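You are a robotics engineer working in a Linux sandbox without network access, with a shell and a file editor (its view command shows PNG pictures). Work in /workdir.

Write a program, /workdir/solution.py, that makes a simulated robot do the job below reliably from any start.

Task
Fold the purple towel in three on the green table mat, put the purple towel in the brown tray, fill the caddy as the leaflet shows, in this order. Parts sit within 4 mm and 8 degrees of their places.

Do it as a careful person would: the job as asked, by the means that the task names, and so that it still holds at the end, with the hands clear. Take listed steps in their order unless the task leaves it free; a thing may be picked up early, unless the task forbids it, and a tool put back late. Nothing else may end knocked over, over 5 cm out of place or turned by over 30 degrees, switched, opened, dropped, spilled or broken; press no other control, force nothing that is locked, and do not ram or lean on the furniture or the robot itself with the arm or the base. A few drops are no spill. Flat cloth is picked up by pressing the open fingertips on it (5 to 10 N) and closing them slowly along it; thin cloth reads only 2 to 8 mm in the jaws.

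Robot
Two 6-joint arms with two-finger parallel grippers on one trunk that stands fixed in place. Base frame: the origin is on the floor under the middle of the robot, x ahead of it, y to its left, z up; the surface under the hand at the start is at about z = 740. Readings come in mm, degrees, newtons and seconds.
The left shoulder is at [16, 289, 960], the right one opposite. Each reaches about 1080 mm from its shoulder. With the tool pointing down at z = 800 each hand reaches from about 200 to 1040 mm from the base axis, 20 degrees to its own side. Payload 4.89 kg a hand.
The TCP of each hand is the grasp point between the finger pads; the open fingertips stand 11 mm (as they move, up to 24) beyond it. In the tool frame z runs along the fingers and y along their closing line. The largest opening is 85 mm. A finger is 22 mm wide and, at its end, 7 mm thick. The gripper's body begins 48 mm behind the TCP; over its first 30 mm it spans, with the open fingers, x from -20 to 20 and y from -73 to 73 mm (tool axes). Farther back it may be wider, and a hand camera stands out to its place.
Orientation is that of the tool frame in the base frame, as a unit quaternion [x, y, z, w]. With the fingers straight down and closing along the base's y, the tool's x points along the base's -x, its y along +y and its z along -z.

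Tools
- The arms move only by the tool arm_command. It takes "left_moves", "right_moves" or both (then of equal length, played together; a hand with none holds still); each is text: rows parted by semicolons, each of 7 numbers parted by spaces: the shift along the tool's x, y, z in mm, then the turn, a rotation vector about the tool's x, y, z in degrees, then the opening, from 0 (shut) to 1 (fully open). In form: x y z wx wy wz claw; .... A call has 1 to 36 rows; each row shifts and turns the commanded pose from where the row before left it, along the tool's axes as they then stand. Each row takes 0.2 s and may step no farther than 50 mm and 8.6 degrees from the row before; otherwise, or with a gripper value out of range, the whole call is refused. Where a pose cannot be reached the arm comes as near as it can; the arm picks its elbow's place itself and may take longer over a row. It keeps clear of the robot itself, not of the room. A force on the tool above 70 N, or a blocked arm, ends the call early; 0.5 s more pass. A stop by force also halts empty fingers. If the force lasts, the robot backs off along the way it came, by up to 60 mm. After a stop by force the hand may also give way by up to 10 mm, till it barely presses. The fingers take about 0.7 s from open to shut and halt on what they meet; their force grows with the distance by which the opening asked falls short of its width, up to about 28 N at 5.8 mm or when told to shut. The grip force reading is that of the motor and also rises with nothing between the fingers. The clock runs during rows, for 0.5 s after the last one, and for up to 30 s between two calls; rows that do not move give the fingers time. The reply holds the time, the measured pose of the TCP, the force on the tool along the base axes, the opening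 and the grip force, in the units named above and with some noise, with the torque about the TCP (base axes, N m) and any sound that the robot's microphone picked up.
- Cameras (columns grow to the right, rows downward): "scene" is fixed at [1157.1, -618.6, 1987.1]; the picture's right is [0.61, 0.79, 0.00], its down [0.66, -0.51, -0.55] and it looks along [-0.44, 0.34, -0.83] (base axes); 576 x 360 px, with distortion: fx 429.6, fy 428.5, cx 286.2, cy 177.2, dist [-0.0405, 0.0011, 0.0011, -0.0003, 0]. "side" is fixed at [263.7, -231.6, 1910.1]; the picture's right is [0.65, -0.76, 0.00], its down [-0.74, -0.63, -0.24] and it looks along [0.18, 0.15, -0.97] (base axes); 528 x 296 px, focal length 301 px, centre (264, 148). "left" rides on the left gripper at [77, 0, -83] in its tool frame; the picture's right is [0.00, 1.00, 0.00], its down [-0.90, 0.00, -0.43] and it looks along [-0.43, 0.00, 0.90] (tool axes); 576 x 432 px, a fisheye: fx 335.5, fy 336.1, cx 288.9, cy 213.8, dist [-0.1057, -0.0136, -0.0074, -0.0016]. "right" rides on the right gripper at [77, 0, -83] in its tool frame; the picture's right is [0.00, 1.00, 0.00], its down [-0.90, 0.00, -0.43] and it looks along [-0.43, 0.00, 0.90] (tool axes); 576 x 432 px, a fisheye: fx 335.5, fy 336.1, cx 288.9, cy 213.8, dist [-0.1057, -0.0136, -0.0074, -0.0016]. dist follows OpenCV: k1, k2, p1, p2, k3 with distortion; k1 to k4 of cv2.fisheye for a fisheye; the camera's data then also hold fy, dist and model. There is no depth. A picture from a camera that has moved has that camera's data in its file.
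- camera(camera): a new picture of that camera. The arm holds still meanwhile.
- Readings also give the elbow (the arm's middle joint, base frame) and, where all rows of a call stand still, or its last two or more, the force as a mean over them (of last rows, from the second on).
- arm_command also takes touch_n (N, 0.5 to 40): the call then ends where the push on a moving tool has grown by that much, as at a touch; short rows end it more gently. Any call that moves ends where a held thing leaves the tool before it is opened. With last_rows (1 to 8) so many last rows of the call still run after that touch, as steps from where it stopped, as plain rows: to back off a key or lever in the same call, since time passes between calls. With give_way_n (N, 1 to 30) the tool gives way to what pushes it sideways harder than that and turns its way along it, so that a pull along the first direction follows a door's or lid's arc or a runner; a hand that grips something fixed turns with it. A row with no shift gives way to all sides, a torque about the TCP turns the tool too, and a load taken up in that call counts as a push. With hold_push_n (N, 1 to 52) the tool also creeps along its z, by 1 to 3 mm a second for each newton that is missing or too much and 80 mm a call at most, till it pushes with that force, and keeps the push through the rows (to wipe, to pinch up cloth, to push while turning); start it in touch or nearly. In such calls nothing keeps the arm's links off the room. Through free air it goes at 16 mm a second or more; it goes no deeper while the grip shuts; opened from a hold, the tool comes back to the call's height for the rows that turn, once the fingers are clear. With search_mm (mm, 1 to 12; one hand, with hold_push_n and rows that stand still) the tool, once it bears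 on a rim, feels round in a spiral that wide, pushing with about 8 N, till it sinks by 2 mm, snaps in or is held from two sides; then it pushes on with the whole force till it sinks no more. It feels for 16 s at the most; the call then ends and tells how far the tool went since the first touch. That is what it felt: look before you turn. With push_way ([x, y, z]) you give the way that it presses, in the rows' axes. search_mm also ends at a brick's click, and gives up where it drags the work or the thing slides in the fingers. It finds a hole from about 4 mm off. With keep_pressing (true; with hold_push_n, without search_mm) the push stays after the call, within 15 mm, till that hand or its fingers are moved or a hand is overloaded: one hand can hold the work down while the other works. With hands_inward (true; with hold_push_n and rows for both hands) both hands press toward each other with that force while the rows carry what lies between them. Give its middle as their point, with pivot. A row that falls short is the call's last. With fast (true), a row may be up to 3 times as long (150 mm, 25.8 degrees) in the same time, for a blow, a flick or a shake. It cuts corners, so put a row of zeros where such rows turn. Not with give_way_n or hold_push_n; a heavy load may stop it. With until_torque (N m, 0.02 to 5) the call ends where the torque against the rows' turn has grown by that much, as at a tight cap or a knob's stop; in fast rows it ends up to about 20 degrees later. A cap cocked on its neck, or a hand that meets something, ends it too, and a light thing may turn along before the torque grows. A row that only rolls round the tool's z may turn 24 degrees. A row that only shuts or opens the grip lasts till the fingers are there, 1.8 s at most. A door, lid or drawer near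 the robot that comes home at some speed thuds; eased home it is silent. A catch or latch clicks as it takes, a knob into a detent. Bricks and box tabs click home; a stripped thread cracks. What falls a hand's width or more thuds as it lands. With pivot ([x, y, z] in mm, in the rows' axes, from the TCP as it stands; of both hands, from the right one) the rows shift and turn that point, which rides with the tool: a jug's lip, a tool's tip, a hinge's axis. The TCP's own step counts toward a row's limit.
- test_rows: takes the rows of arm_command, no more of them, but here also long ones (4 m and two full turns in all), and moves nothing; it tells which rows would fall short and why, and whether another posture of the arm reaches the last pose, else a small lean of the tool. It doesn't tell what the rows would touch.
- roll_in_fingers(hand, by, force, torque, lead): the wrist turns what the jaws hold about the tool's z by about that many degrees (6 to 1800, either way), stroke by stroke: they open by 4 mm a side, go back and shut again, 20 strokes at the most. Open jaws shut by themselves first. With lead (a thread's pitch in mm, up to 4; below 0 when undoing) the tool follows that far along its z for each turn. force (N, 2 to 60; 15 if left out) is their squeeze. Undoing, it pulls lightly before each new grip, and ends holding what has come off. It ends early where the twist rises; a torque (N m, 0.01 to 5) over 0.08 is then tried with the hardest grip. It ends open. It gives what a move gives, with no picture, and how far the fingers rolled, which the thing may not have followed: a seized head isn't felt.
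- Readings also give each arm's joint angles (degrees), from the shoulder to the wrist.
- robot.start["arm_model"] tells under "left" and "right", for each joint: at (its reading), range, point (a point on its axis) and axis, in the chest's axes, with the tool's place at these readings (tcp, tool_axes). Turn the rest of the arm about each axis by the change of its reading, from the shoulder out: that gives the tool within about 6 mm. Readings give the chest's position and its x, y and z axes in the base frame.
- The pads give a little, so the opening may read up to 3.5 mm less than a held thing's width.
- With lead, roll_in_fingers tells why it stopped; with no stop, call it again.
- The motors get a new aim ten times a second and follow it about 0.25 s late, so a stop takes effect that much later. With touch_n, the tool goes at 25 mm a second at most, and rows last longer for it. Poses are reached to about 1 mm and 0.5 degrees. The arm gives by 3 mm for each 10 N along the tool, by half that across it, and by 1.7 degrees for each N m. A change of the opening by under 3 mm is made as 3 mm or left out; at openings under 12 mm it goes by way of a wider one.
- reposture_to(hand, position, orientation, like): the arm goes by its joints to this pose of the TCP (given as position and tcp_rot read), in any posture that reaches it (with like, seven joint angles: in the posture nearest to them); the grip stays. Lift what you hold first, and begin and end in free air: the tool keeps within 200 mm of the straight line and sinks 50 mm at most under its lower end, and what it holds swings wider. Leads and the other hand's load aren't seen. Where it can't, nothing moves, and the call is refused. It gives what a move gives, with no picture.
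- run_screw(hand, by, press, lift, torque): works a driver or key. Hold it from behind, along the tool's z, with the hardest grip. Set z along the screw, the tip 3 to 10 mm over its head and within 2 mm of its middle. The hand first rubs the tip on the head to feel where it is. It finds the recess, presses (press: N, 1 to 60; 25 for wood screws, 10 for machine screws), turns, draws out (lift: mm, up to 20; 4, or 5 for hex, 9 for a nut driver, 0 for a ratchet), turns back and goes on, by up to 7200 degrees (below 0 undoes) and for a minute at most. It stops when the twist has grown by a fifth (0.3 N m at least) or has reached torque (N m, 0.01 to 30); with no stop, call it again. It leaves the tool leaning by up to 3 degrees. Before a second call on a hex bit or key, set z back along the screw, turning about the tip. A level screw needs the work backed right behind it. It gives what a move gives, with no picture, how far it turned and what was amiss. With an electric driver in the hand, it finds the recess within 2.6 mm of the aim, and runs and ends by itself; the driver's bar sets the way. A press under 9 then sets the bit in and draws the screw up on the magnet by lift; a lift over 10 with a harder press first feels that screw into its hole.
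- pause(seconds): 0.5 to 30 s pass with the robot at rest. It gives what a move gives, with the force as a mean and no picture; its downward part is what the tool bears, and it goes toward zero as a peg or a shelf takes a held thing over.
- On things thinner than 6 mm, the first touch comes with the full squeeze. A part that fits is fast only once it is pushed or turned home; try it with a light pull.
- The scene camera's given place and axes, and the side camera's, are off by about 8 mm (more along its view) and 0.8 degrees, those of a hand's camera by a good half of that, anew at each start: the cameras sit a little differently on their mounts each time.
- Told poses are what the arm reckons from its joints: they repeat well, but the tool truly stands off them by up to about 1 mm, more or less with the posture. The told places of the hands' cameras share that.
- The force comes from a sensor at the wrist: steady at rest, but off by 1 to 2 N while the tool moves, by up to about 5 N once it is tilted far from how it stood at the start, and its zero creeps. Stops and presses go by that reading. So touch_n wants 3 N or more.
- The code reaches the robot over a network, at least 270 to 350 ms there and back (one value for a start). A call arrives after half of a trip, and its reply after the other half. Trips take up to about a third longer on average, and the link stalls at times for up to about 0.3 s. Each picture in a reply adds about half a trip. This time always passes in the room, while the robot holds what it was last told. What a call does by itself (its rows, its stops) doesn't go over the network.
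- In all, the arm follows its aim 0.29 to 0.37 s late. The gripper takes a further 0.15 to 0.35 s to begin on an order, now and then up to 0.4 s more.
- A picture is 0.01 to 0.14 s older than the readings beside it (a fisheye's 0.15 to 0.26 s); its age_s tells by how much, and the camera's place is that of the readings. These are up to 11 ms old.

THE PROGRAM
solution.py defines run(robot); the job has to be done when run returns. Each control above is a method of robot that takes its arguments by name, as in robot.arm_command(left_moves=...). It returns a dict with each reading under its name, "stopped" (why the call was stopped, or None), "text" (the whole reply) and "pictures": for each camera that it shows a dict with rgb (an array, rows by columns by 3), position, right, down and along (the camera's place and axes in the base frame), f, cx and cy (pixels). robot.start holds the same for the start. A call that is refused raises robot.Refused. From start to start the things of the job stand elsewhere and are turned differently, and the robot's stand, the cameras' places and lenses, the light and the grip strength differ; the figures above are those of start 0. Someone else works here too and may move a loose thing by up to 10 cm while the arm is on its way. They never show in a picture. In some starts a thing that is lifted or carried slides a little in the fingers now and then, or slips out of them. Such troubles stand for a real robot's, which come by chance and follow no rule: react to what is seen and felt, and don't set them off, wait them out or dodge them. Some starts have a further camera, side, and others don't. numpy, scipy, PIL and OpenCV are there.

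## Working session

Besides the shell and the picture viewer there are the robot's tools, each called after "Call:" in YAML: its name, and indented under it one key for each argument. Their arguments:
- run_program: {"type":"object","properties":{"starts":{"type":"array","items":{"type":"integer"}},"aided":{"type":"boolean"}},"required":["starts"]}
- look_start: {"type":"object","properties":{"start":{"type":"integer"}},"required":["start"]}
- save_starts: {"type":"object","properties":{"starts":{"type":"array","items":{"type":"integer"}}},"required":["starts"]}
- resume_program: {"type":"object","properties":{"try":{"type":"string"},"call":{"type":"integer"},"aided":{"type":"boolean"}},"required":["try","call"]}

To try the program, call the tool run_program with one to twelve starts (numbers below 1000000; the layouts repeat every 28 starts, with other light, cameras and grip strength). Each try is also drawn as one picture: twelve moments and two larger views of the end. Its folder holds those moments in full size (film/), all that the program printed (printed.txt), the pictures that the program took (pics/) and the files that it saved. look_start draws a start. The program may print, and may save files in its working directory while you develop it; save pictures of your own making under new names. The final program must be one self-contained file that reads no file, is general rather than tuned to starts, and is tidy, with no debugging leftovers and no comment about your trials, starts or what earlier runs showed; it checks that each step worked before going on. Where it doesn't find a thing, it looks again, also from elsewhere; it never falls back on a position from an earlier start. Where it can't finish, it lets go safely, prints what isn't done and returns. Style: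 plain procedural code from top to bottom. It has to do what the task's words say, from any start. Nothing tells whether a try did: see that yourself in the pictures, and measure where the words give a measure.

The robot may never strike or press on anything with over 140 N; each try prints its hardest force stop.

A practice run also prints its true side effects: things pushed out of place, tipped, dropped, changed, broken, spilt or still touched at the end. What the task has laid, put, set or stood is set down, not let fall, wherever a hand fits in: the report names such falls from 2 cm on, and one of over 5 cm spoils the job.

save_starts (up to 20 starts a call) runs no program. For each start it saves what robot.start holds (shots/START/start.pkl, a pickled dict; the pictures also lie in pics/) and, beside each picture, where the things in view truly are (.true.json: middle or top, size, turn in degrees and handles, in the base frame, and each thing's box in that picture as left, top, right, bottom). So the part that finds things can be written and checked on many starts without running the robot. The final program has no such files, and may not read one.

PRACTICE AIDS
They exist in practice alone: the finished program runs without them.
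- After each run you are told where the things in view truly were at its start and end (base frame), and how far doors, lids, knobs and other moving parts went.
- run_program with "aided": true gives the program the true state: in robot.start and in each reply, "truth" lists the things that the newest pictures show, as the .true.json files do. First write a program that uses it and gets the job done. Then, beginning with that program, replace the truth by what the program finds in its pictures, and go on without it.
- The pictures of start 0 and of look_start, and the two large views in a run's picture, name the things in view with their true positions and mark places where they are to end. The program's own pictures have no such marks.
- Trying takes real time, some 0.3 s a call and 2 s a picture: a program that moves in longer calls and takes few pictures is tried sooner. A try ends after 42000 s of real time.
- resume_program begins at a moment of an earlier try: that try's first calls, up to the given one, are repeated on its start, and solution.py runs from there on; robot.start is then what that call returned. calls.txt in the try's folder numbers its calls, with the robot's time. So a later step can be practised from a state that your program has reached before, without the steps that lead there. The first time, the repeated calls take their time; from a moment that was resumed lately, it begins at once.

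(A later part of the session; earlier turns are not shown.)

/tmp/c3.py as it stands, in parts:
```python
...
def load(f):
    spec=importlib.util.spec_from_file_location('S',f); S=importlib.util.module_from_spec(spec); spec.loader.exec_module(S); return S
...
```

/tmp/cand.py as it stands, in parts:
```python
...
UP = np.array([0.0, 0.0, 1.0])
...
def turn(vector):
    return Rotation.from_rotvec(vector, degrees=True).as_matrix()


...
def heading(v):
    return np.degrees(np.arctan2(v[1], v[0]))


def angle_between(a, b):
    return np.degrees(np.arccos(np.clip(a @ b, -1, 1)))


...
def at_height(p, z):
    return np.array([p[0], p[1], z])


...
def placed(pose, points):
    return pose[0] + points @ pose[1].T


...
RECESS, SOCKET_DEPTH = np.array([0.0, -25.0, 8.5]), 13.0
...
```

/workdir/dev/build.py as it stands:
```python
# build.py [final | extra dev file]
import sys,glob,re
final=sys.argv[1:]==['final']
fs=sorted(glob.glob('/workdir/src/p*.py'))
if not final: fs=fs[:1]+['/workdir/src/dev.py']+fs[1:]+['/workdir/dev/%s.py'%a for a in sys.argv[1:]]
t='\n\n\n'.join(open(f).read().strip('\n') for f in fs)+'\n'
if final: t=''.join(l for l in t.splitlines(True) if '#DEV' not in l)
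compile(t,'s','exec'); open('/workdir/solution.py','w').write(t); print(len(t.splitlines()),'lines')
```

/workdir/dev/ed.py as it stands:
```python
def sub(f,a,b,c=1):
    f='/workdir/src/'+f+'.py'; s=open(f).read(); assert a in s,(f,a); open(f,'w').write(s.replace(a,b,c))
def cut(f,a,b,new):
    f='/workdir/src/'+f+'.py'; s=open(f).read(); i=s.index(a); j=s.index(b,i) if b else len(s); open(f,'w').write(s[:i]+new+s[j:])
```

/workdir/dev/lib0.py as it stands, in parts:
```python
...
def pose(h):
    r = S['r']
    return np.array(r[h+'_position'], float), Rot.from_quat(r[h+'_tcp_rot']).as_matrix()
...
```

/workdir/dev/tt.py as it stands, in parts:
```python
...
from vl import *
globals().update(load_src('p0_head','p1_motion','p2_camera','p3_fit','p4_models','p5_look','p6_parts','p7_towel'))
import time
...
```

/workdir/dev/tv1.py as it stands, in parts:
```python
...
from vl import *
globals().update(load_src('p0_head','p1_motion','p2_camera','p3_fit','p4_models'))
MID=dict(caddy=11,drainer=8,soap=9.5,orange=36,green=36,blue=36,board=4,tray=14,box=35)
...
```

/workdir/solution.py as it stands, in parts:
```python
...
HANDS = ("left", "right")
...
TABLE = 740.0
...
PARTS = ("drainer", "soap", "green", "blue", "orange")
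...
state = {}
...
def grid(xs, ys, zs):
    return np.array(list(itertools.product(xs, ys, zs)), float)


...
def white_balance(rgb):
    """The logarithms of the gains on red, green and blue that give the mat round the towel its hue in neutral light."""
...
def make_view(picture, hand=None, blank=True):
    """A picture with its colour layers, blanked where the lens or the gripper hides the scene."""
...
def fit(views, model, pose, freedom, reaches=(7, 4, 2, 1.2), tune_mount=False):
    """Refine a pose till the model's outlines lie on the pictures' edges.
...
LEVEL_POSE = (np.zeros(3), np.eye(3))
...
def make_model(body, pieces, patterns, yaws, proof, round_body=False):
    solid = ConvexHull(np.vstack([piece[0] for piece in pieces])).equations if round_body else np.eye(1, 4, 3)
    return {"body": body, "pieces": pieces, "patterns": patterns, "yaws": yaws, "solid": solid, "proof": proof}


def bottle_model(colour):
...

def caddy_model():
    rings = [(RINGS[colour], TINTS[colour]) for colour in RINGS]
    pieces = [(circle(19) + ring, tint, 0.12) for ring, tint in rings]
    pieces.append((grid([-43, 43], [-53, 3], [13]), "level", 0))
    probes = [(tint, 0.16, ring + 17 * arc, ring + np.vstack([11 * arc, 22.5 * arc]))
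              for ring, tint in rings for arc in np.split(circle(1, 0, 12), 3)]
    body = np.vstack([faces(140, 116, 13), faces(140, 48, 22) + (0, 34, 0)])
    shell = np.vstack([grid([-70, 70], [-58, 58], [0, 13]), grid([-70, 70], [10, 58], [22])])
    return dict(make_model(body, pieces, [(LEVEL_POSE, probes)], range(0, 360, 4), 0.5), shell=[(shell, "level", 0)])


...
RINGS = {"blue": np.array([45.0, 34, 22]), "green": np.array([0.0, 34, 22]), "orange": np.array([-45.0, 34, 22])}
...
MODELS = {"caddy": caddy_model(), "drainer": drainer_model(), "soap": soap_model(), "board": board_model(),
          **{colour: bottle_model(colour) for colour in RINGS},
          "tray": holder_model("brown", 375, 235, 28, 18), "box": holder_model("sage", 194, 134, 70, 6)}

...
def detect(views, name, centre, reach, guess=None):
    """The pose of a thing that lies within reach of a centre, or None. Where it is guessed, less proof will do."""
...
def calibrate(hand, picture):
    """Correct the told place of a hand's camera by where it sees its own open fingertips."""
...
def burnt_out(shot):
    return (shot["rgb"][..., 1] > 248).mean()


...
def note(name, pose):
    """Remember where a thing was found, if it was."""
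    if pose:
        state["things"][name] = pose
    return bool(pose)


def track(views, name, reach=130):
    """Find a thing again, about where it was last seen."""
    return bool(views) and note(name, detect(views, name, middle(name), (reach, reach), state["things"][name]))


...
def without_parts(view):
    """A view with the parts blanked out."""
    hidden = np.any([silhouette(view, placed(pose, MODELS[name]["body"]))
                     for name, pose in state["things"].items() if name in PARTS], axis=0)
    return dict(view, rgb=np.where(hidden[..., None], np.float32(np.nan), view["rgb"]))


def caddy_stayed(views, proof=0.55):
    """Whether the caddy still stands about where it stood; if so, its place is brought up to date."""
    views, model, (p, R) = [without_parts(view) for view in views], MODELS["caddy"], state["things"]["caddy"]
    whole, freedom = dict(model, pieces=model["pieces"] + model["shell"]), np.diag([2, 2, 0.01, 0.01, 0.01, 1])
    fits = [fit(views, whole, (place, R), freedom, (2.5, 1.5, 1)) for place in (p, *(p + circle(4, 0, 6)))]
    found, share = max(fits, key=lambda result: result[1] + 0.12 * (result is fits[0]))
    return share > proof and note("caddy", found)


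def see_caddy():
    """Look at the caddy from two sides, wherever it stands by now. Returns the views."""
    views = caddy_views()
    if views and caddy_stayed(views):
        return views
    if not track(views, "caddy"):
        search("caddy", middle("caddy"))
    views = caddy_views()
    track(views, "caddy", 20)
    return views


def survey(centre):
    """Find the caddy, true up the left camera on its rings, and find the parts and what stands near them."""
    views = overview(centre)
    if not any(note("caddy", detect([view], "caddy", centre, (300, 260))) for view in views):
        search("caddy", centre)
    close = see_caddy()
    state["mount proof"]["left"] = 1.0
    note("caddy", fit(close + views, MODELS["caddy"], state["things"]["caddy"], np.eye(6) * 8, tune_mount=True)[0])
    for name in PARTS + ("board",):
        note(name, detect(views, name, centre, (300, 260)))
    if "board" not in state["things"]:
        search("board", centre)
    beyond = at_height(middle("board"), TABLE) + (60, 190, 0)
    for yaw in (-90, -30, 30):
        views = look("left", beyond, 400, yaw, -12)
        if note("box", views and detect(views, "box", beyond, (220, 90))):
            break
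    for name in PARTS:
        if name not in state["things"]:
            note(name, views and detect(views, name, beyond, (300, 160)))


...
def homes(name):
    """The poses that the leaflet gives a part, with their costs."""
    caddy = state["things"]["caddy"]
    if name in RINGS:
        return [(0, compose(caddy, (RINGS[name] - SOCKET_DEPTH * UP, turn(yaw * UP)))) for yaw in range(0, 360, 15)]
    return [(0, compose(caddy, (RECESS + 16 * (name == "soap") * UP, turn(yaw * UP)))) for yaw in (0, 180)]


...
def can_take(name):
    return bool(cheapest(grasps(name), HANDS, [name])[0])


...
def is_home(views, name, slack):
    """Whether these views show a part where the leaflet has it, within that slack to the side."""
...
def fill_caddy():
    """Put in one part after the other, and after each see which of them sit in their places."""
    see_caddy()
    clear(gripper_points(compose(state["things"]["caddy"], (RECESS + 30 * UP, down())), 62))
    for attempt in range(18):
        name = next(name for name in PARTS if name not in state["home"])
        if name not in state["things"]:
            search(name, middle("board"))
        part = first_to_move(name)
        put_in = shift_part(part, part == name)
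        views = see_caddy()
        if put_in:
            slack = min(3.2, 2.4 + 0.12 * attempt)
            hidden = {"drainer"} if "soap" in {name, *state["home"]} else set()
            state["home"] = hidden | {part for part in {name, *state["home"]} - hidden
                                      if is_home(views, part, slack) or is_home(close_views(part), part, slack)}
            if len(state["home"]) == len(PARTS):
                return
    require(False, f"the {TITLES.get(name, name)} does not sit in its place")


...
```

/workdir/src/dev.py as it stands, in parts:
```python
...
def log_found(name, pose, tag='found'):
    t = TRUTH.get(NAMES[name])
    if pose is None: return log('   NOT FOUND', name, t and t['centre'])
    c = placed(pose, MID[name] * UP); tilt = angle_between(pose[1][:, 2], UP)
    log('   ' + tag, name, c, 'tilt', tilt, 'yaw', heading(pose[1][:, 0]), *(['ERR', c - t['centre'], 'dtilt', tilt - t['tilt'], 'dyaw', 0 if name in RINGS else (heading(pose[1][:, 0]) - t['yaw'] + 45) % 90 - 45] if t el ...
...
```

View /tmp/m.png

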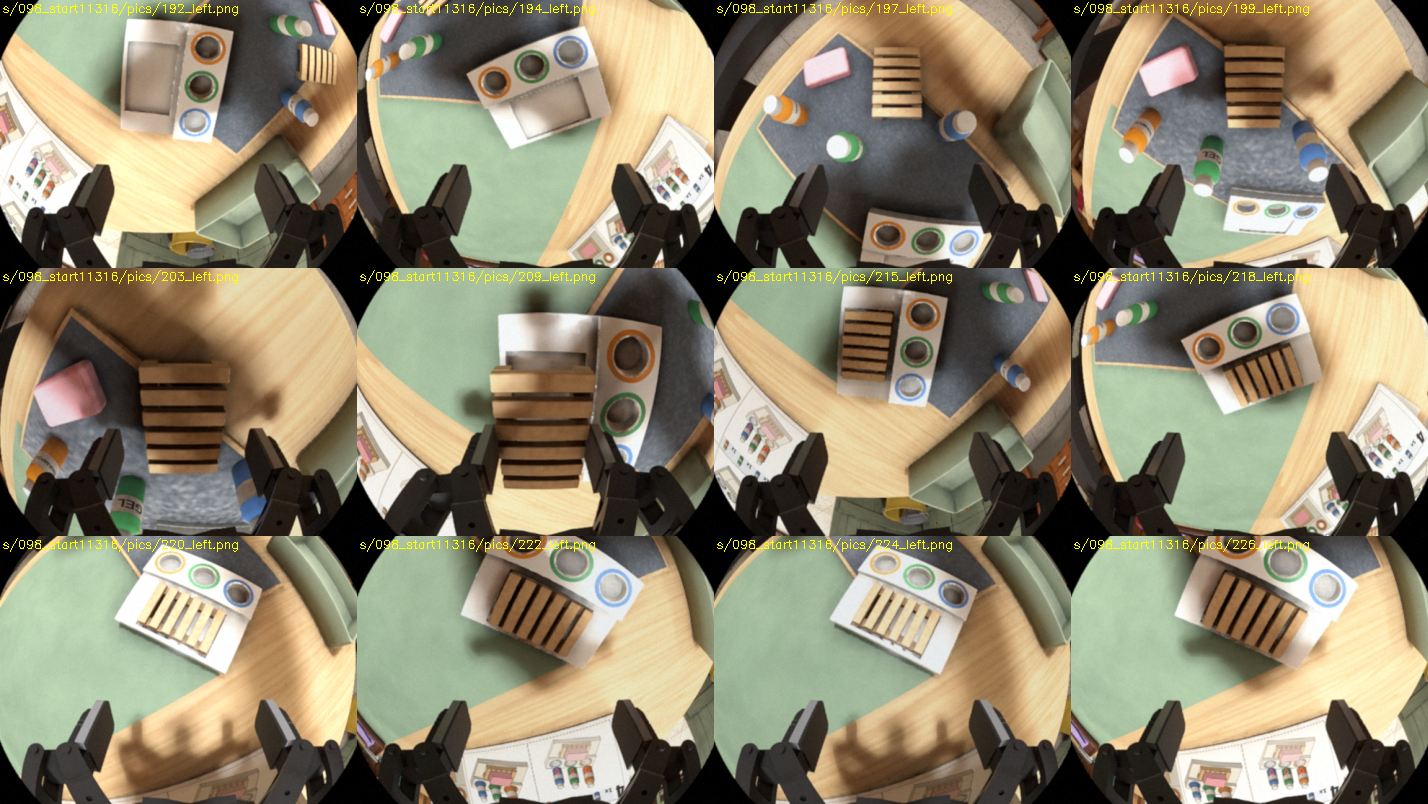

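```bash
cd /workdir && cat src/p3_fit.py; sed -n '/^def make_view/,/^def project/p' src/p2_camera.py; d=runs/098_start11316; ls $d/pics | grep 'left.png' | head -14 | tr '\n' ' '
```

```text
# ---------------------------------------------------------------- fitting a thing's outlines to pictures

def outline(view, pose, corners, solid):
    """Visible points along the outline of a convex piece, and the outward directions in the picture."""
    pixels = project(view, placed(pose, corners))
    hull = cv2.convexHull(pixels.astype(np.float32), returnPoints=False)[:, 0]
    loop = np.r_[hull, hull[0]]
    run = np.r_[0, np.cumsum(np.linalg.norm(np.diff(corners[loop], axis=0), axis=1))]
    steps = np.arange(1.2, run[-1] - 1, 2.5) + np.array([[0], [-1], [1]])
    points, behind, ahead = np.stack([np.interp(steps, run, axis) for axis in corners[loop].T], -1)
    along = unit(project(view, placed(pose, ahead)) - project(view, placed(pose, behind)))
    nearer = points + 3 * unit(placed(inverse(pose), camera_pose(view)[0]) - points)
    visible = (nearer @ solid[:, :3].T + solid[:, 3]).max(1) > -0.45
    return points[visible], (along[:, ::-1] * (1, -1))[visible]


def find_edges(view, pose, model, reach):
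    """For each outline point, the fitting edge in the picture within reach (mm), and how clear it is."""
    found = []
    span = reach * view["f"] / np.linalg.norm(pose[0] - view["position"])
    offsets = np.arange(-int(2 * span) - 8, int(2 * span) + 9) / 2
    for corners, layer, contrast in model.get(posture(pose), model["pieces"]):
        points, outward = outline(view, pose, corners, model["solid"])
        pixels = project(view, placed(pose, points))
        lines = pixels[:, None] + offsets[:, None] * outward[:, None]
        rgb, cue = read(view["rgb"], lines), read(view[layer], lines)
        slope = np.linalg.norm(rgb[:, 7:-3] - rgb[:, 3:-7], axis=-1)
        sharp = slope / (rgb[:, 10:] + rgb[:, :-10] + 40).mean(-1)
        fits = ramp((cue[:, :-10] - cue[:, 10:]) / contrast, 0, 1) if contrast else 0.7
        before, here, after = slope[:, :-2], slope[:, 1:-1], slope[:, 2:]
        clarity = np.nan_to_num((fits * sharp / (sharp + 0.06))[:, 1:-1]) * (here >= before) * (here > after)
        best = np.arange(len(points)), (clarity * np.exp(-0.5 * (offsets[6:-6] / (span + 1)) ** 2)).argmax(1)
        shift = offsets[6:-6] + np.nan_to_num(0.25 * (after - before) / (2 * here - before - after).clip(1e-3))
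        found.append(np.c_[points, pixels + shift[best][:, None] * outward, outward, clarity[best],
                           np.isfinite(here[:, here.shape[1] // 2])])
    return np.vstack(found)


def fit(views, model, pose, freedom, reaches=(7, 4, 2, 1.2), tune_mount=False):
    """Refine a pose till the model's outlines lie on the pictures' edges.

    freedom is a 6 x n matrix of the shifts and turns to be expected. With tune_mount the camera's mount is
    corrected too, so that the views agree. Returns the pose and the share of the outline that was found.
    """
    hand, count = views[0]["hand"], freedom.shape[1]
    values = np.zeros(count + 6 * tune_mount)
    first_mount = state["mount"][hand]

    def apply(values):
        if tune_mount:
            state["mount"][hand] = first_mount + values[count:] * (0.1, 0.1, 0.1, 0.15, 0.15, 0.15)
        change = freedom @ values[:count]
        return pose[0] + change[:3], turn(change[3:]) @ pose[1]

    def misses(values):
        moved = apply(values)
        return np.concatenate([((project(view, placed(moved, e[:, :3])) - e[:, 3:5]) * e[:, 5:7]).sum(1)
                               for view, e in zip(views, edges)])

    for reach in reaches:
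        edges = [find_edges(view, apply(values), model, reach) for view in views]
        clarity, seen = np.vstack(edges)[:, 7:].T
        miss = misses(values)
        slopes = np.array([misses(values + 0.01 * step) - miss for step in np.eye(len(values))]).T / 0.01
        change = np.zeros(len(values))
        for scale in np.geomspace(2 * reach, 0.4 + 0.15 * reach, 8):
            weighted = slopes.T * clarity ** 2 / (1 + ((miss + slopes @ change) / scale) ** 2) ** 1.5
            change = -np.linalg.solve(weighted @ slopes + np.eye(len(values)), weighted @ miss + values)
        values = values + change
    found = (abs(misses(values)) < 1.3) & (clarity > 0.25)
    return apply(values), found.sum() / max(seen.sum(), 0.25 * len(seen))
def make_view(picture, hand=None, blank=True):
    """A picture with its colour layers, blanked where the lens or the gripper hides the scene."""
    view = dict(picture, hand=hand, rgb=picture["rgb"].astype(np.float32))
    rows, columns = np.indices(view["rgb"].shape[:2])
    hidden = np.zeros(rows.shape, bool)
    if hand and blank:
        for box in [*gripper_boxes(width(hand))[:6], np.array([(-20, -22, -70), (20, 22, -48)])]:
            hidden |= silhouette(view, placed(measured(hand), grid(*(box + [[-1], [1]]).T)))
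        hidden |= np.hypot(columns - view["cx"], rows - view["cy"]) > 0.88 * view["f"]
    layers = colour_layers(view["rgb"], state["gains"][hand] if hand else white_balance(view["rgb"]))
    for layer in (view["rgb"], *layers.values()):
        layer[hidden] = np.nan
    return {**view, **layers}
000_left.png 011_left.png 014_left.png 016_left.png 019_left.png 020_left.png 023_left.png 026_left.png 028_left.png 031_left.png 036_left.png 042_left.png 051_left.png 054_left.png 
```

```bash
cd /workdir && python3 dev/build.py >/dev/null && cp solution.py /tmp/devsol.py && cp /tmp/solution_097.py solution.py && cat > dev/replay.py <<'E'
import sys,os,json,glob,importlib.util,numpy as np,cv2
spec=importlib.util.spec_from_file_location('S',os.environ.get('SOL','/tmp/devsol.py')); S=importlib.util.module_from_spec(spec); spec.loader.exec_module(S)
def log(*a):
    with np.printoptions(precision=1,suppress=True,linewidth=250): print(*[round(float(v),2) if isinstance(v,(float,np.floating)) else v for v in a])
S.log=log; S.log_view=lambda *a:None
globals().update({k:v for k,v in vars(S).items() if not k.startswith('__')})
def pic(d,n):
    j=json.load(open('%s/pics/%03d_left.json'%(d,n))); j={k:(np.array(v) if k in('position','right','down','along') else v) for k,v in j.items()}
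    j['rgb']=cv2.imread('%s/pics/%03d_left.png'%(d,n))[...,::-1].copy()
    C=np.c_[j['right'],j['down'],j['along']]; a=np.radians(25.5)
    R=Rotation.from_matrix(C@np.c_[[0,1,0],[-np.cos(a),0,-np.sin(a)],[-np.sin(a),0,np.cos(a)]].T)
    state['reply']={'left_position':j['position']-R.as_matrix()@(77,0,-83),'left_tcp_rot':R.as_quat(),'left_width':85.1}
    return j
def start(d):
    state.update(things={},home=set(),doubts=0,failed={n:[] for n in PARTS},base={'left':np.array([60,420,960.]),'right':np.array([60,-420,960.])},mount={h:np.zeros(6) for h in HANDS},gains={'left':white_balance(pic(d,0)['rgb'])})
    state['mount proof']={'left':0.5}; state['table end']=-700
def view(d,n):
    s=pic(d,n)
    if state['mount proof']['left']<0.79: calibrate('left',s)
    return make_view(s,'left')
E
cat > /tmp/r1.py <<'E'
import sys; sys.path.insert(0,'/workdir/dev')
from replay import *
d='/workdir/runs/098_start11316'; start(d)
for n in (11,14,16,19,20,23,26): s=pic(d,n); log(n,s['position'],burnt_out(s))
c=np.array([435,225,740.])
ov=[view(d,n) for n in (11,14,16)]
any(note('caddy',detect([v],'caddy',c,(300,260))) for v in ov)
close=[view(d,20),view(d,23)]; print(caddy_stayed(close)); state['mount proof']['left']=1
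note("caddy", fit(close + ov, MODELS["caddy"], state["things"]["caddy"], np.eye(6) * 8, tune_mount=True)[0]); log(state['mount']['left'].round(2).tolist()); log_found('caddy',state['things']['caddy'])
for n in ('drainer','blue','board'): note(n,detect(ov,n,c,(300,260)))
caddy_stayed([view(d,192),view(d,194)])
state['things']['drainer']=homes('drainer')[0][1]
v=[view(d,215),view(d,218)]; caddy_stayed(v)
print(is_home(v,'drainer',2.4), is_home([view(d,220),view(d,222)],'drainer',2.4), can_take('drainer'))
track([view(d,224),view(d,226)],'drainer'); print(can_take('drainer'))
E
python3 /tmp/r1.py
```

```text
11 [ 439.8  253.8 1140.8] 0.0
14 [ 443.4  229.3 1137.6] 0.0
16 [ 436.2  180.1 1139.7] 0.04
19 [496.8 141.3 994.9] 0.12
20 [496.7 141.3 994.9] 0.01
23 [538.6 260.  994.8] 0.04
26 [ 492.8  426.8 1140.5] 0.0
calibrate left 0.8 [-3.4  4.1  5.4  0.   0.   0. ]
   detect caddy [(0.85, 1.0)]
   found caddy [555.9 179.5 762.9] tilt 7.11 yaw 32.57
   caddy again 0.57 [-0.3 -0.1  0. ]
   found caddy [555.6 179.4 762.9] tilt 7.11 yaw 32.59
True
[-3.32, 4.04, 5.43, 0.15, 0.16, 0.32]
   found caddy [556.5 179.8 763. ] tilt 5.18 yaw 32.32
   detect drainer [(0.92, 1.0), (0.71, 0.87), (0.7, 0.85), (0.83, 0.77), (0.76, 1.0), (0.7, 0.91), (0.73, 0.82), (0.59, 0.79)]
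   found drainer [390.1 312.7 756.5] tilt 0.63 yaw 133.92
   detect blue [(0.8, 1.0), (0.3, 1.0), (0.16, 0.98), (0.26, 0.96), (0.2, 0.95)]
   found blue [466.5 313.2 784.4] tilt 0.42 yaw -1.36
   detect board [(0.67, 1.0)]
   found board [433.1 234.2 744.1] tilt 0.05 yaw 1.7
   caddy again 0.7 [0.  0.5 0. ]
   found caddy [556.5 180.3 763. ] tilt 5.18 yaw 32.49
   caddy again 0.75 [-0.9  1.6  0. ]
   found caddy [555.6 181.9 763. ] tilt 5.18 yaw 32.8
   home? drainer 0.91 [ 0.2  1.2 -3.8] [2.9 0.7 0.1]
   seated drainer [568.9 161.9 766.8] tilt 2.51 yaw 32.84
   home? drainer 0.83 [ 0.7  0.9 -5.8] [ 3.6 -1.1  0.2]
   seated drainer [569.4 161.5 764.9] tilt 1.76 yaw 33.05
False False True
   detect drainer [(0.82, 1.0), (0.69, 0.95), (0.76, 0.94), (0.67, 0.93), (0.21, 1.0), (0.21, 0.96), (0.21, 0.95), (0.42, 0.88), (0.85, 0.95)]
   found drainer [569.2 161.8 764.5] tilt 0.97 yaw 33.22
False
```

```bash
cd /workdir && cat > dev/cadbench.py <<'E'
import sys,pickle; sys.path.insert(0,'/workdir/dev')
from replay import *
S.log=lambda *a:None; S.log_found=lambda *a,**k:None
def groups(d):
    G=[]
    for f in sorted(glob.glob(d+'/pics/*_left.json'))[1:]:
        n=int(os.path.basename(f)[:3]); p=np.array(json.load(open(f))['position'])
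        if G and np.linalg.norm(G[-1][0]-p)<1: G[-1][1].append(n)
        else: G.append((p,[n]))
    return G
def best(d,g): return min(g[1],key=lambda n:burnt_out(pic(d,n)))
def survey_views(d):
    start(d); G=groups(d); i=next(i for i,g in enumerate(G) if g[0][2]<1020)
    if i<3: return None
    c=at_height(G[i-2][0],740); ov=[view(d,best(d,g)) for g in G[i-3:i]]
    if not any(note('caddy',detect([v],'caddy',c,(300,260))) for v in ov): return None
    close=[view(d,best(d,g)) for g in G[i:i+2]]
    st=caddy_stayed(close)
    if not st: track(close,'caddy')
    return ov,close,st
def err(pose): return angle_between(pose[1][:,2],UP), placed(pose,11*UP)[2]-759, placed(pose,RECESS)[2]-756.5
if __name__=='__main__':
  ds=[d for p in ('087','088','089','091','092','097','098','099') for d in sorted(glob.glob('/workdir/runs/%s_*'%p))][int(sys.argv[1])::2]
  out={}
  for d in ds:
    r=survey_views(d)
    if not r: print('skip',d); continue
    ov,close,st=r; M=MODELS['caddy']; W=dict(M,pieces=M['pieces']+M['shell']); P=state['things']['caddy']; m0=state['mount']['left'].copy()
    L=(at_height(P[0],748),turn(heading(P[1][:,0])*UP)); res={}
    for tag,model,p0 in (('now',M,P),('level',M,L),('whole',W,P),('wholelevel',W,L)):
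        state['mount']['left']=m0.copy(); pose,share=fit(close+ov,model,p0,np.eye(6)*8,tune_mount=True); res[tag]=(*err(pose),share)
    out[d]=dict(res=res,first=err(P),st=st,P=P,m0=m0)
  pickle.dump(out,open('/tmp/cad%s.pkl'%sys.argv[1],'wb'))
E
export OMP_NUM_THREADS=1 OPENBLAS_NUM_THREADS=1; (timeout 570 python3 dev/cadbench.py 0 & timeout 570 python3 dev/cadbench.py 1; wait) 2>&1 | tail; python3 - <<'E'
import pickle,numpy as np
o={**pickle.load(open('/tmp/cad0.pkl','rb')),**pickle.load(open('/tmp/cad1.pkl','rb'))}; print(len(o))
np.set_printoptions(precision=2,suppress=True,linewidth=200)
for t in ('now','level','whole','wholelevel'):
    a=np.array([v['res'][t] for v in o.values()]); print(t,'tilt',np.percentile(a[:,0],[50,90,100]),'recess dz',np.percentile(a[:,2],[0,10,50,90,100]),'share',np.percentile(a[:,3],[0,50]))
for d,v in o.items():
    if max(r[0] for r in v['res'].values())>2: print(d[-14:],v['st'],np.array(v['first'][:2]),*[np.array(r)[[0,2,3]] for r in v['res'].values()])
E
```

```text
88
now tilt [0.79 5.96 8.39] recess dz [-0.62  1.11  1.82  2.95  6.27] share [0.79 0.91]
level tilt [0.79 5.96 8.38] recess dz [-0.63  1.11  1.81  2.77  5.6 ] share [0.82 0.91]
whole tilt [0.52 6.03 8.38] recess dz [-0.53  0.72  1.46  2.34  5.4 ] share [0.82 0.89]
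wholelevel tilt [0.52 6.03 8.36] recess dz [-0.52  0.72  1.46  2.33  5.38] share [0.82 0.89]
/087_start5221 True [6.4  1.38] [5.98 1.65 0.92] [5.97 1.64 0.92] [6.01 1.26 0.93] [6.01 1.25 0.93]
/088_start5395 True [5.49 0.26] [6.43 3.8  0.92] [6.42 3.78 0.92] [6.57 3.85 0.91] [6.56 3.85 0.91]
/092_start8748 False [8.31 1.43] [8.35 5.62 0.92] [8.33 5.6  0.92] [8.08 5.35 0.91] [8.06 5.34 0.91]
/092_start8980 True [3.36 0.52] [3.56 2.89 0.9 ] [3.56 2.88 0.9 ] [3.4  2.51 0.84] [3.39 2.5  0.84]
097_start11780 True [3.38 0.29] [3.58 2.58 0.9 ] [3.57 2.57 0.9 ] [3.47 2.21 0.87] [3.46 2.21 0.87]
098_start11316 True [7.13 3.84] [5.18 6.27 0.79] [0.83 1.65 0.92] [0.49 1.24 0.87] [0.48 1.24 0.87]
098_start11548 True [4.47 2.4 ] [8.39 5.6  0.94] [8.38 5.59 0.94] [8.32 5.4  0.93] [8.31 5.38 0.93]
/087_start5192 False [7.87 0.32] [8.34 5.42 0.9 ] [8.32 5.4  0.9 ] [8.38 5.31 0.91] [8.36 5.29 0.91]
/088_start5424 True [3.64 0.11] [3.69 2.13 0.9 ] [3.68 2.12 0.9 ] [3.65 1.94 0.86] [3.64 1.94 0.86]
/089_start7048 True [4.06 0.9 ] [3.64 2.36 0.96] [3.63 2.36 0.96] [3.47 1.95 0.89] [3.46 1.94 0.89]
/089_start7159 True [ 5.25 -0.23] [6.27 3.6  0.93] [6.25 3.6  0.93] [6.55 3.88 0.92] [6.53 3.87 0.92]
/092_start8777 True [5.83 0.03] [5.96 0.73 0.95] [5.95 0.73 0.95] [6.06 0.1  0.93] [6.06 0.1  0.93]
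/092_start8951 True [5.   0.52] [6.53 4.58 0.91] [6.51 4.56 0.91] [6.49 4.47 0.89] [6.48 4.46 0.89]
097_start11751 True [ 5.7  -1.06] [6.16 3.36 0.91] [6.15 3.36 0.91] [6.28 3.46 0.91] [6.28 3.45 0.91]
098_start11577 True [ 6.19 -0.6 ] [6.   1.83 0.92] [5.99 1.82 0.92] [6.12 1.58 0.89] [6.12 1.57 0.89]
```

```bash
cd /workdir && python3 - <<'E'
import sys; sys.path.insert(0,'dev')
from ed import *
sub('p4_models','''    shell = np.vstack([grid([-70, 70], [-58, 58], [0, 13]), grid([-70, 70], [10, 58], [22])])
    return dict(make_model(body, pieces, [(LEVEL_POSE, probes)], range(0, 360, 4), 0.5), shell=[(shell, "level", 0)])
''','''    shell = np.vstack([grid([-70, 70], [-58, 58], [0, 13]), grid([-70, 70], [10, 58], [22])])
    return make_model(body, pieces + [(shell, "level", 0)] * with_shell, [(LEVEL_POSE, probes)], range(0, 360, 4), 0.5)
''')
sub('p4_models','def caddy_model():','def caddy_model(with_shell=False):')
sub('p4_models','''          **{colour: bottle_model(colour) for colour in RINGS},
''','''          **{colour: bottle_model(colour) for colour in RINGS}, "whole caddy": caddy_model(with_shell=True),
''')
sub('p5_look','''    views, model, (p, R) = [without_parts(view) for view in views], MODELS["caddy"], state["things"]["caddy"]
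    whole, freedom = dict(model, pieces=model["pieces"] + model["shell"]), np.diag([2, 2, 0.01, 0.01, 0.01, 1])
''','''    views, (p, R) = [without_parts(view) for view in views], state["things"]["caddy"]
    whole, freedom = MODELS["whole caddy"], np.diag([2, 2, 0.01, 0.01, 0.01, 1])
''')
sub('p5_look','''def see_caddy():
''','''def true_up_caddy(views):
    """Fit the caddy's height and tilt anew: it may stand level on the board or lean over its edge."""
    views, (p, R) = [without_parts(view) for view in views], state["things"]["caddy"]
    level = at_height(p, TABLE + 8), turn(heading(R[:, 0]) * UP)
    fits = [fit(views, MODELS["whole caddy"], start, np.eye(6) * 8) for start in ((p, R), level)]
    note("caddy", max(fits, key=lambda result: result[1])[0])


def see_caddy():
''')
sub('p5_look','''    state["mount proof"]["left"] = 1.0
''','''    true_up_caddy(close + views)
    state["mount proof"]["left"] = 1.0
''')
sub('p6_parts','''            slack = min(3.2, 2.4 + 0.12 * attempt)
''','''            slack = min(3.2, 2.4 + 0.12 * attempt)
            if not is_home(views, name, slack):
                true_up_caddy(views)
''')
E
grep -n '"shell"' src/*.py; python3 dev/build.py >/dev/null && cp solution.py /tmp/devsol.py && cp /tmp/solution_097.py solution.py && cat > dev/cadbench2.py <<'E'
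import sys,pickle; sys.path.insert(0,'/workdir/dev')
from cadbench import *
ds=[d for p in ('087','088','089','091','092','097','098','099') for d in sorted(glob.glob('/workdir/runs/%s_*'%p))][int(sys.argv[1])::2]
out={}
for d in ds:
    ov,close,st=survey_views(d); T=state['things']; bad=T['caddy']
    true_up_caddy(close+ov); state['mount proof']['left']=1
    note('caddy',fit(close+ov,MODELS['caddy'],T['caddy'],np.eye(6)*8,tune_mount=True)[0]); e0=err(T['caddy'])
    last=[view(d,n) for n in (215,218)] if '11316' in d else [view(d,best(d,g)) for g in [g for g in groups(d) if 985<g[0][2]<1005][-2:]]
    parts=('drainer',) if '11316' in d else PARTS[:3] if '8893' in d else PARTS
    if '11316' in d: T['caddy']=bad
    for n in parts: T[n]=homes(n)[0][1]
    caddy_stayed(last); chk=parts[len(parts)>1:]
    h0=sum(bool(is_home(last,n,2.6)) for n in chk)-len(chk)
    true_up_caddy(last); h1=sum(bool(is_home(last,n,2.6)) for n in chk)-len(chk)
    out[d]=(int(d.split('start')[1])%28,*e0[:2],*err(T['caddy'])[:2],h0,h1)
pickle.dump(out,open('/tmp/cad%s.pkl'%sys.argv[1],'wb'))
E
export OMP_NUM_THREADS=1 OPENBLAS_NUM_THREADS=1; rm /tmp/cad?.pkl; (timeout 570 python3 dev/cadbench2.py 0 & timeout 570 python3 dev/cadbench2.py 1; wait) 2>&1 | tail; python3 - <<'E'
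import pickle,numpy as np
o={**pickle.load(open('/tmp/cad0.pkl','rb')),**pickle.load(open('/tmp/cad1.pkl','rb'))}; print(len(o))
np.set_printoptions(precision=1,suppress=True,linewidth=200)
a=np.array(list(o.values())); lv=~np.isin(a[:,0],(12,13,19,20))
print('level layouts: survey tilt,dz; refit tilt,dz (median / max)',np.median(a[lv,1:5],0),abs(a[lv,1:5]).max(0))
for k in (12,13,19,20): print(k,a[a[:,0]==k,1],a[a[:,0]==k,3])
for d,v in o.items():
    if v[5] or v[6]: print(d[-14:],np.array(v))
E
```

```text
88
level layouts: survey tilt,dz; refit tilt,dz (median / max) [0.7 1.3 0.5 1. ] [1.4 2.8 1.6 2.2]
12 [8.4 8.4 8.3] [7.8 7.5 7.2]
13 [6. 6. 6.] [6.  6.1 6.2]
19 [6.4 6.3 6.5 6.2] [6.1 5.8 6.  5.9]
20 [3.6 3.6 3.7 3.6] [5.9 6.  6.7 6.2]
/089_start7127 [15.   0.8  1.9  0.6  1.3  0.  -1. ]
097_start11780 [20.   3.6  1.   6.  -0.4 -1.   0. ]
098_start11316 [ 4.   0.8  1.3  0.2  1.1 -1.   0. ]
/089_start5830 [ 6.   1.4 -1.2  1.6 -1.9 -2.   0. ]
```

```bash
cd /workdir && python3 dev/build.py final && cp -r src /tmp/src_bak_100 && cp solution.py /tmp/solution_100.py && md5sum solution.py; grep -c "DEV" solution.py; awk 'length>120' solution.py | wc -l; ls runs | grep -cE "start14[0-9]{3}$"; diff /tmp/solution_097.py solution.py | grep -c '^[<>]'
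```

```text
1660 lines
a940d2cb8e9a6f0de04dd12be84676c9  solution.py
0
0
0
21
```

Call:
run_program:
  starts: [11316]

```text
start 11316: the program ran to its end; ended at 575 s after 270 calls; force stops 0; side effects: none; picture: runs/100_start11316/film.png
truly, at the start (base frame, mm): purple towel middle [455.0, -109.0, 743.0], its own corners [[299.0, -333.0, 744.0], [597.0, -336.0, 743.0], [605.0, 106.0, 745.0], [307.0, 109.0, 743.0]], 100% lying open; green table mat top [455.0, -110.0, 740.0], turned -90.0 degrees; tray top [467.0, -512.0, 745.0], turned -85.0 degrees; white soap caddy middle [556.0, 181.0, 759.0], turned 33.0 degrees; slatted drainer middle [390.0, 312.0, 756.0], turned -46.0 degrees; pink soap middle [311.0, 112.0, 756.0], turned -124.0 degrees; small orange bottle middle [401.0, 86.0, 781.0], turned -176.0 degrees; small green bottle middle [407.0, 228.0, 784.0], turned -164.0 degrees; small blue bottle middle [466.0, 313.0, 784.0], turned 79.0 degrees; green linen box middle [610.0, 420.0, 775.0], turned -90.0 degrees; caddy board middle [434.0, 234.0, 744.0], turned -88.0 degrees; leaflet middle [826.0, -37.0, 873.0], turned -97.0 degrees; brown tray middle [467.0, -512.0, 754.0], turned -85.0 degrees
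truly, at the end (base frame, mm): purple towel middle [460.0, -520.0, 758.0], its own corners [[305.0, -463.0, 748.0], [598.0, -453.0, 780.0], [605.0, -572.0, 755.0], [320.0, -568.0, 753.0]], 31% lying open; green table mat top [455.0, -110.0, 740.0], turned -90.0 degrees; tray top [467.0, -512.0, 745.0], turned -85.0 degrees; white soap caddy middle [556.0, 181.0, 759.0], turned 33.0 degrees; slatted drainer middle [570.0, 160.0, 765.0], turned 32.0 degrees; pink soap middle [570.0, 161.0, 782.0], turned -148.0 degrees; small orange bottle middle [501.0, 185.0, 793.0], turned -146.0 degrees; small green bottle middle [538.0, 209.0, 793.0], turned -179.0 degrees; small blue bottle middle [576.0, 234.0, 793.0], turned 110.0 degrees; brown tray middle [467.0, -512.0, 754.0], turned -85.0 degrees; green linen box middle [610.0, 420.0, 775.0], turned -90.0 degrees; caddy board middle [434.0, 234.0, 744.0], turned -88.0 degrees; banded pack of pillowcases middle [378.0, -886.0, 967.0], turned 179.0 degrees; banded pack of pillowcases middle [378.0, -886.0, 932.0], turned -178.0 degrees; banded pack of pillowcases middle [377.0, -886.0, 897.0], turned -178.0 degrees; teal t-shirt middle [790.0, -613.0, 770.0], its own corners (two of the hem, then the upper outer ends) [[736.0, -629.0, 741.0], [748.0, -567.0, 741.0], [772.0, -517.0, 741.0], [835.0, -631.0, 741.0]], the middle of its top edge [778.0, -562.0, 773.0], 21% lying open
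Done: the towel lies folded in the tray and the caddy is filled.
```

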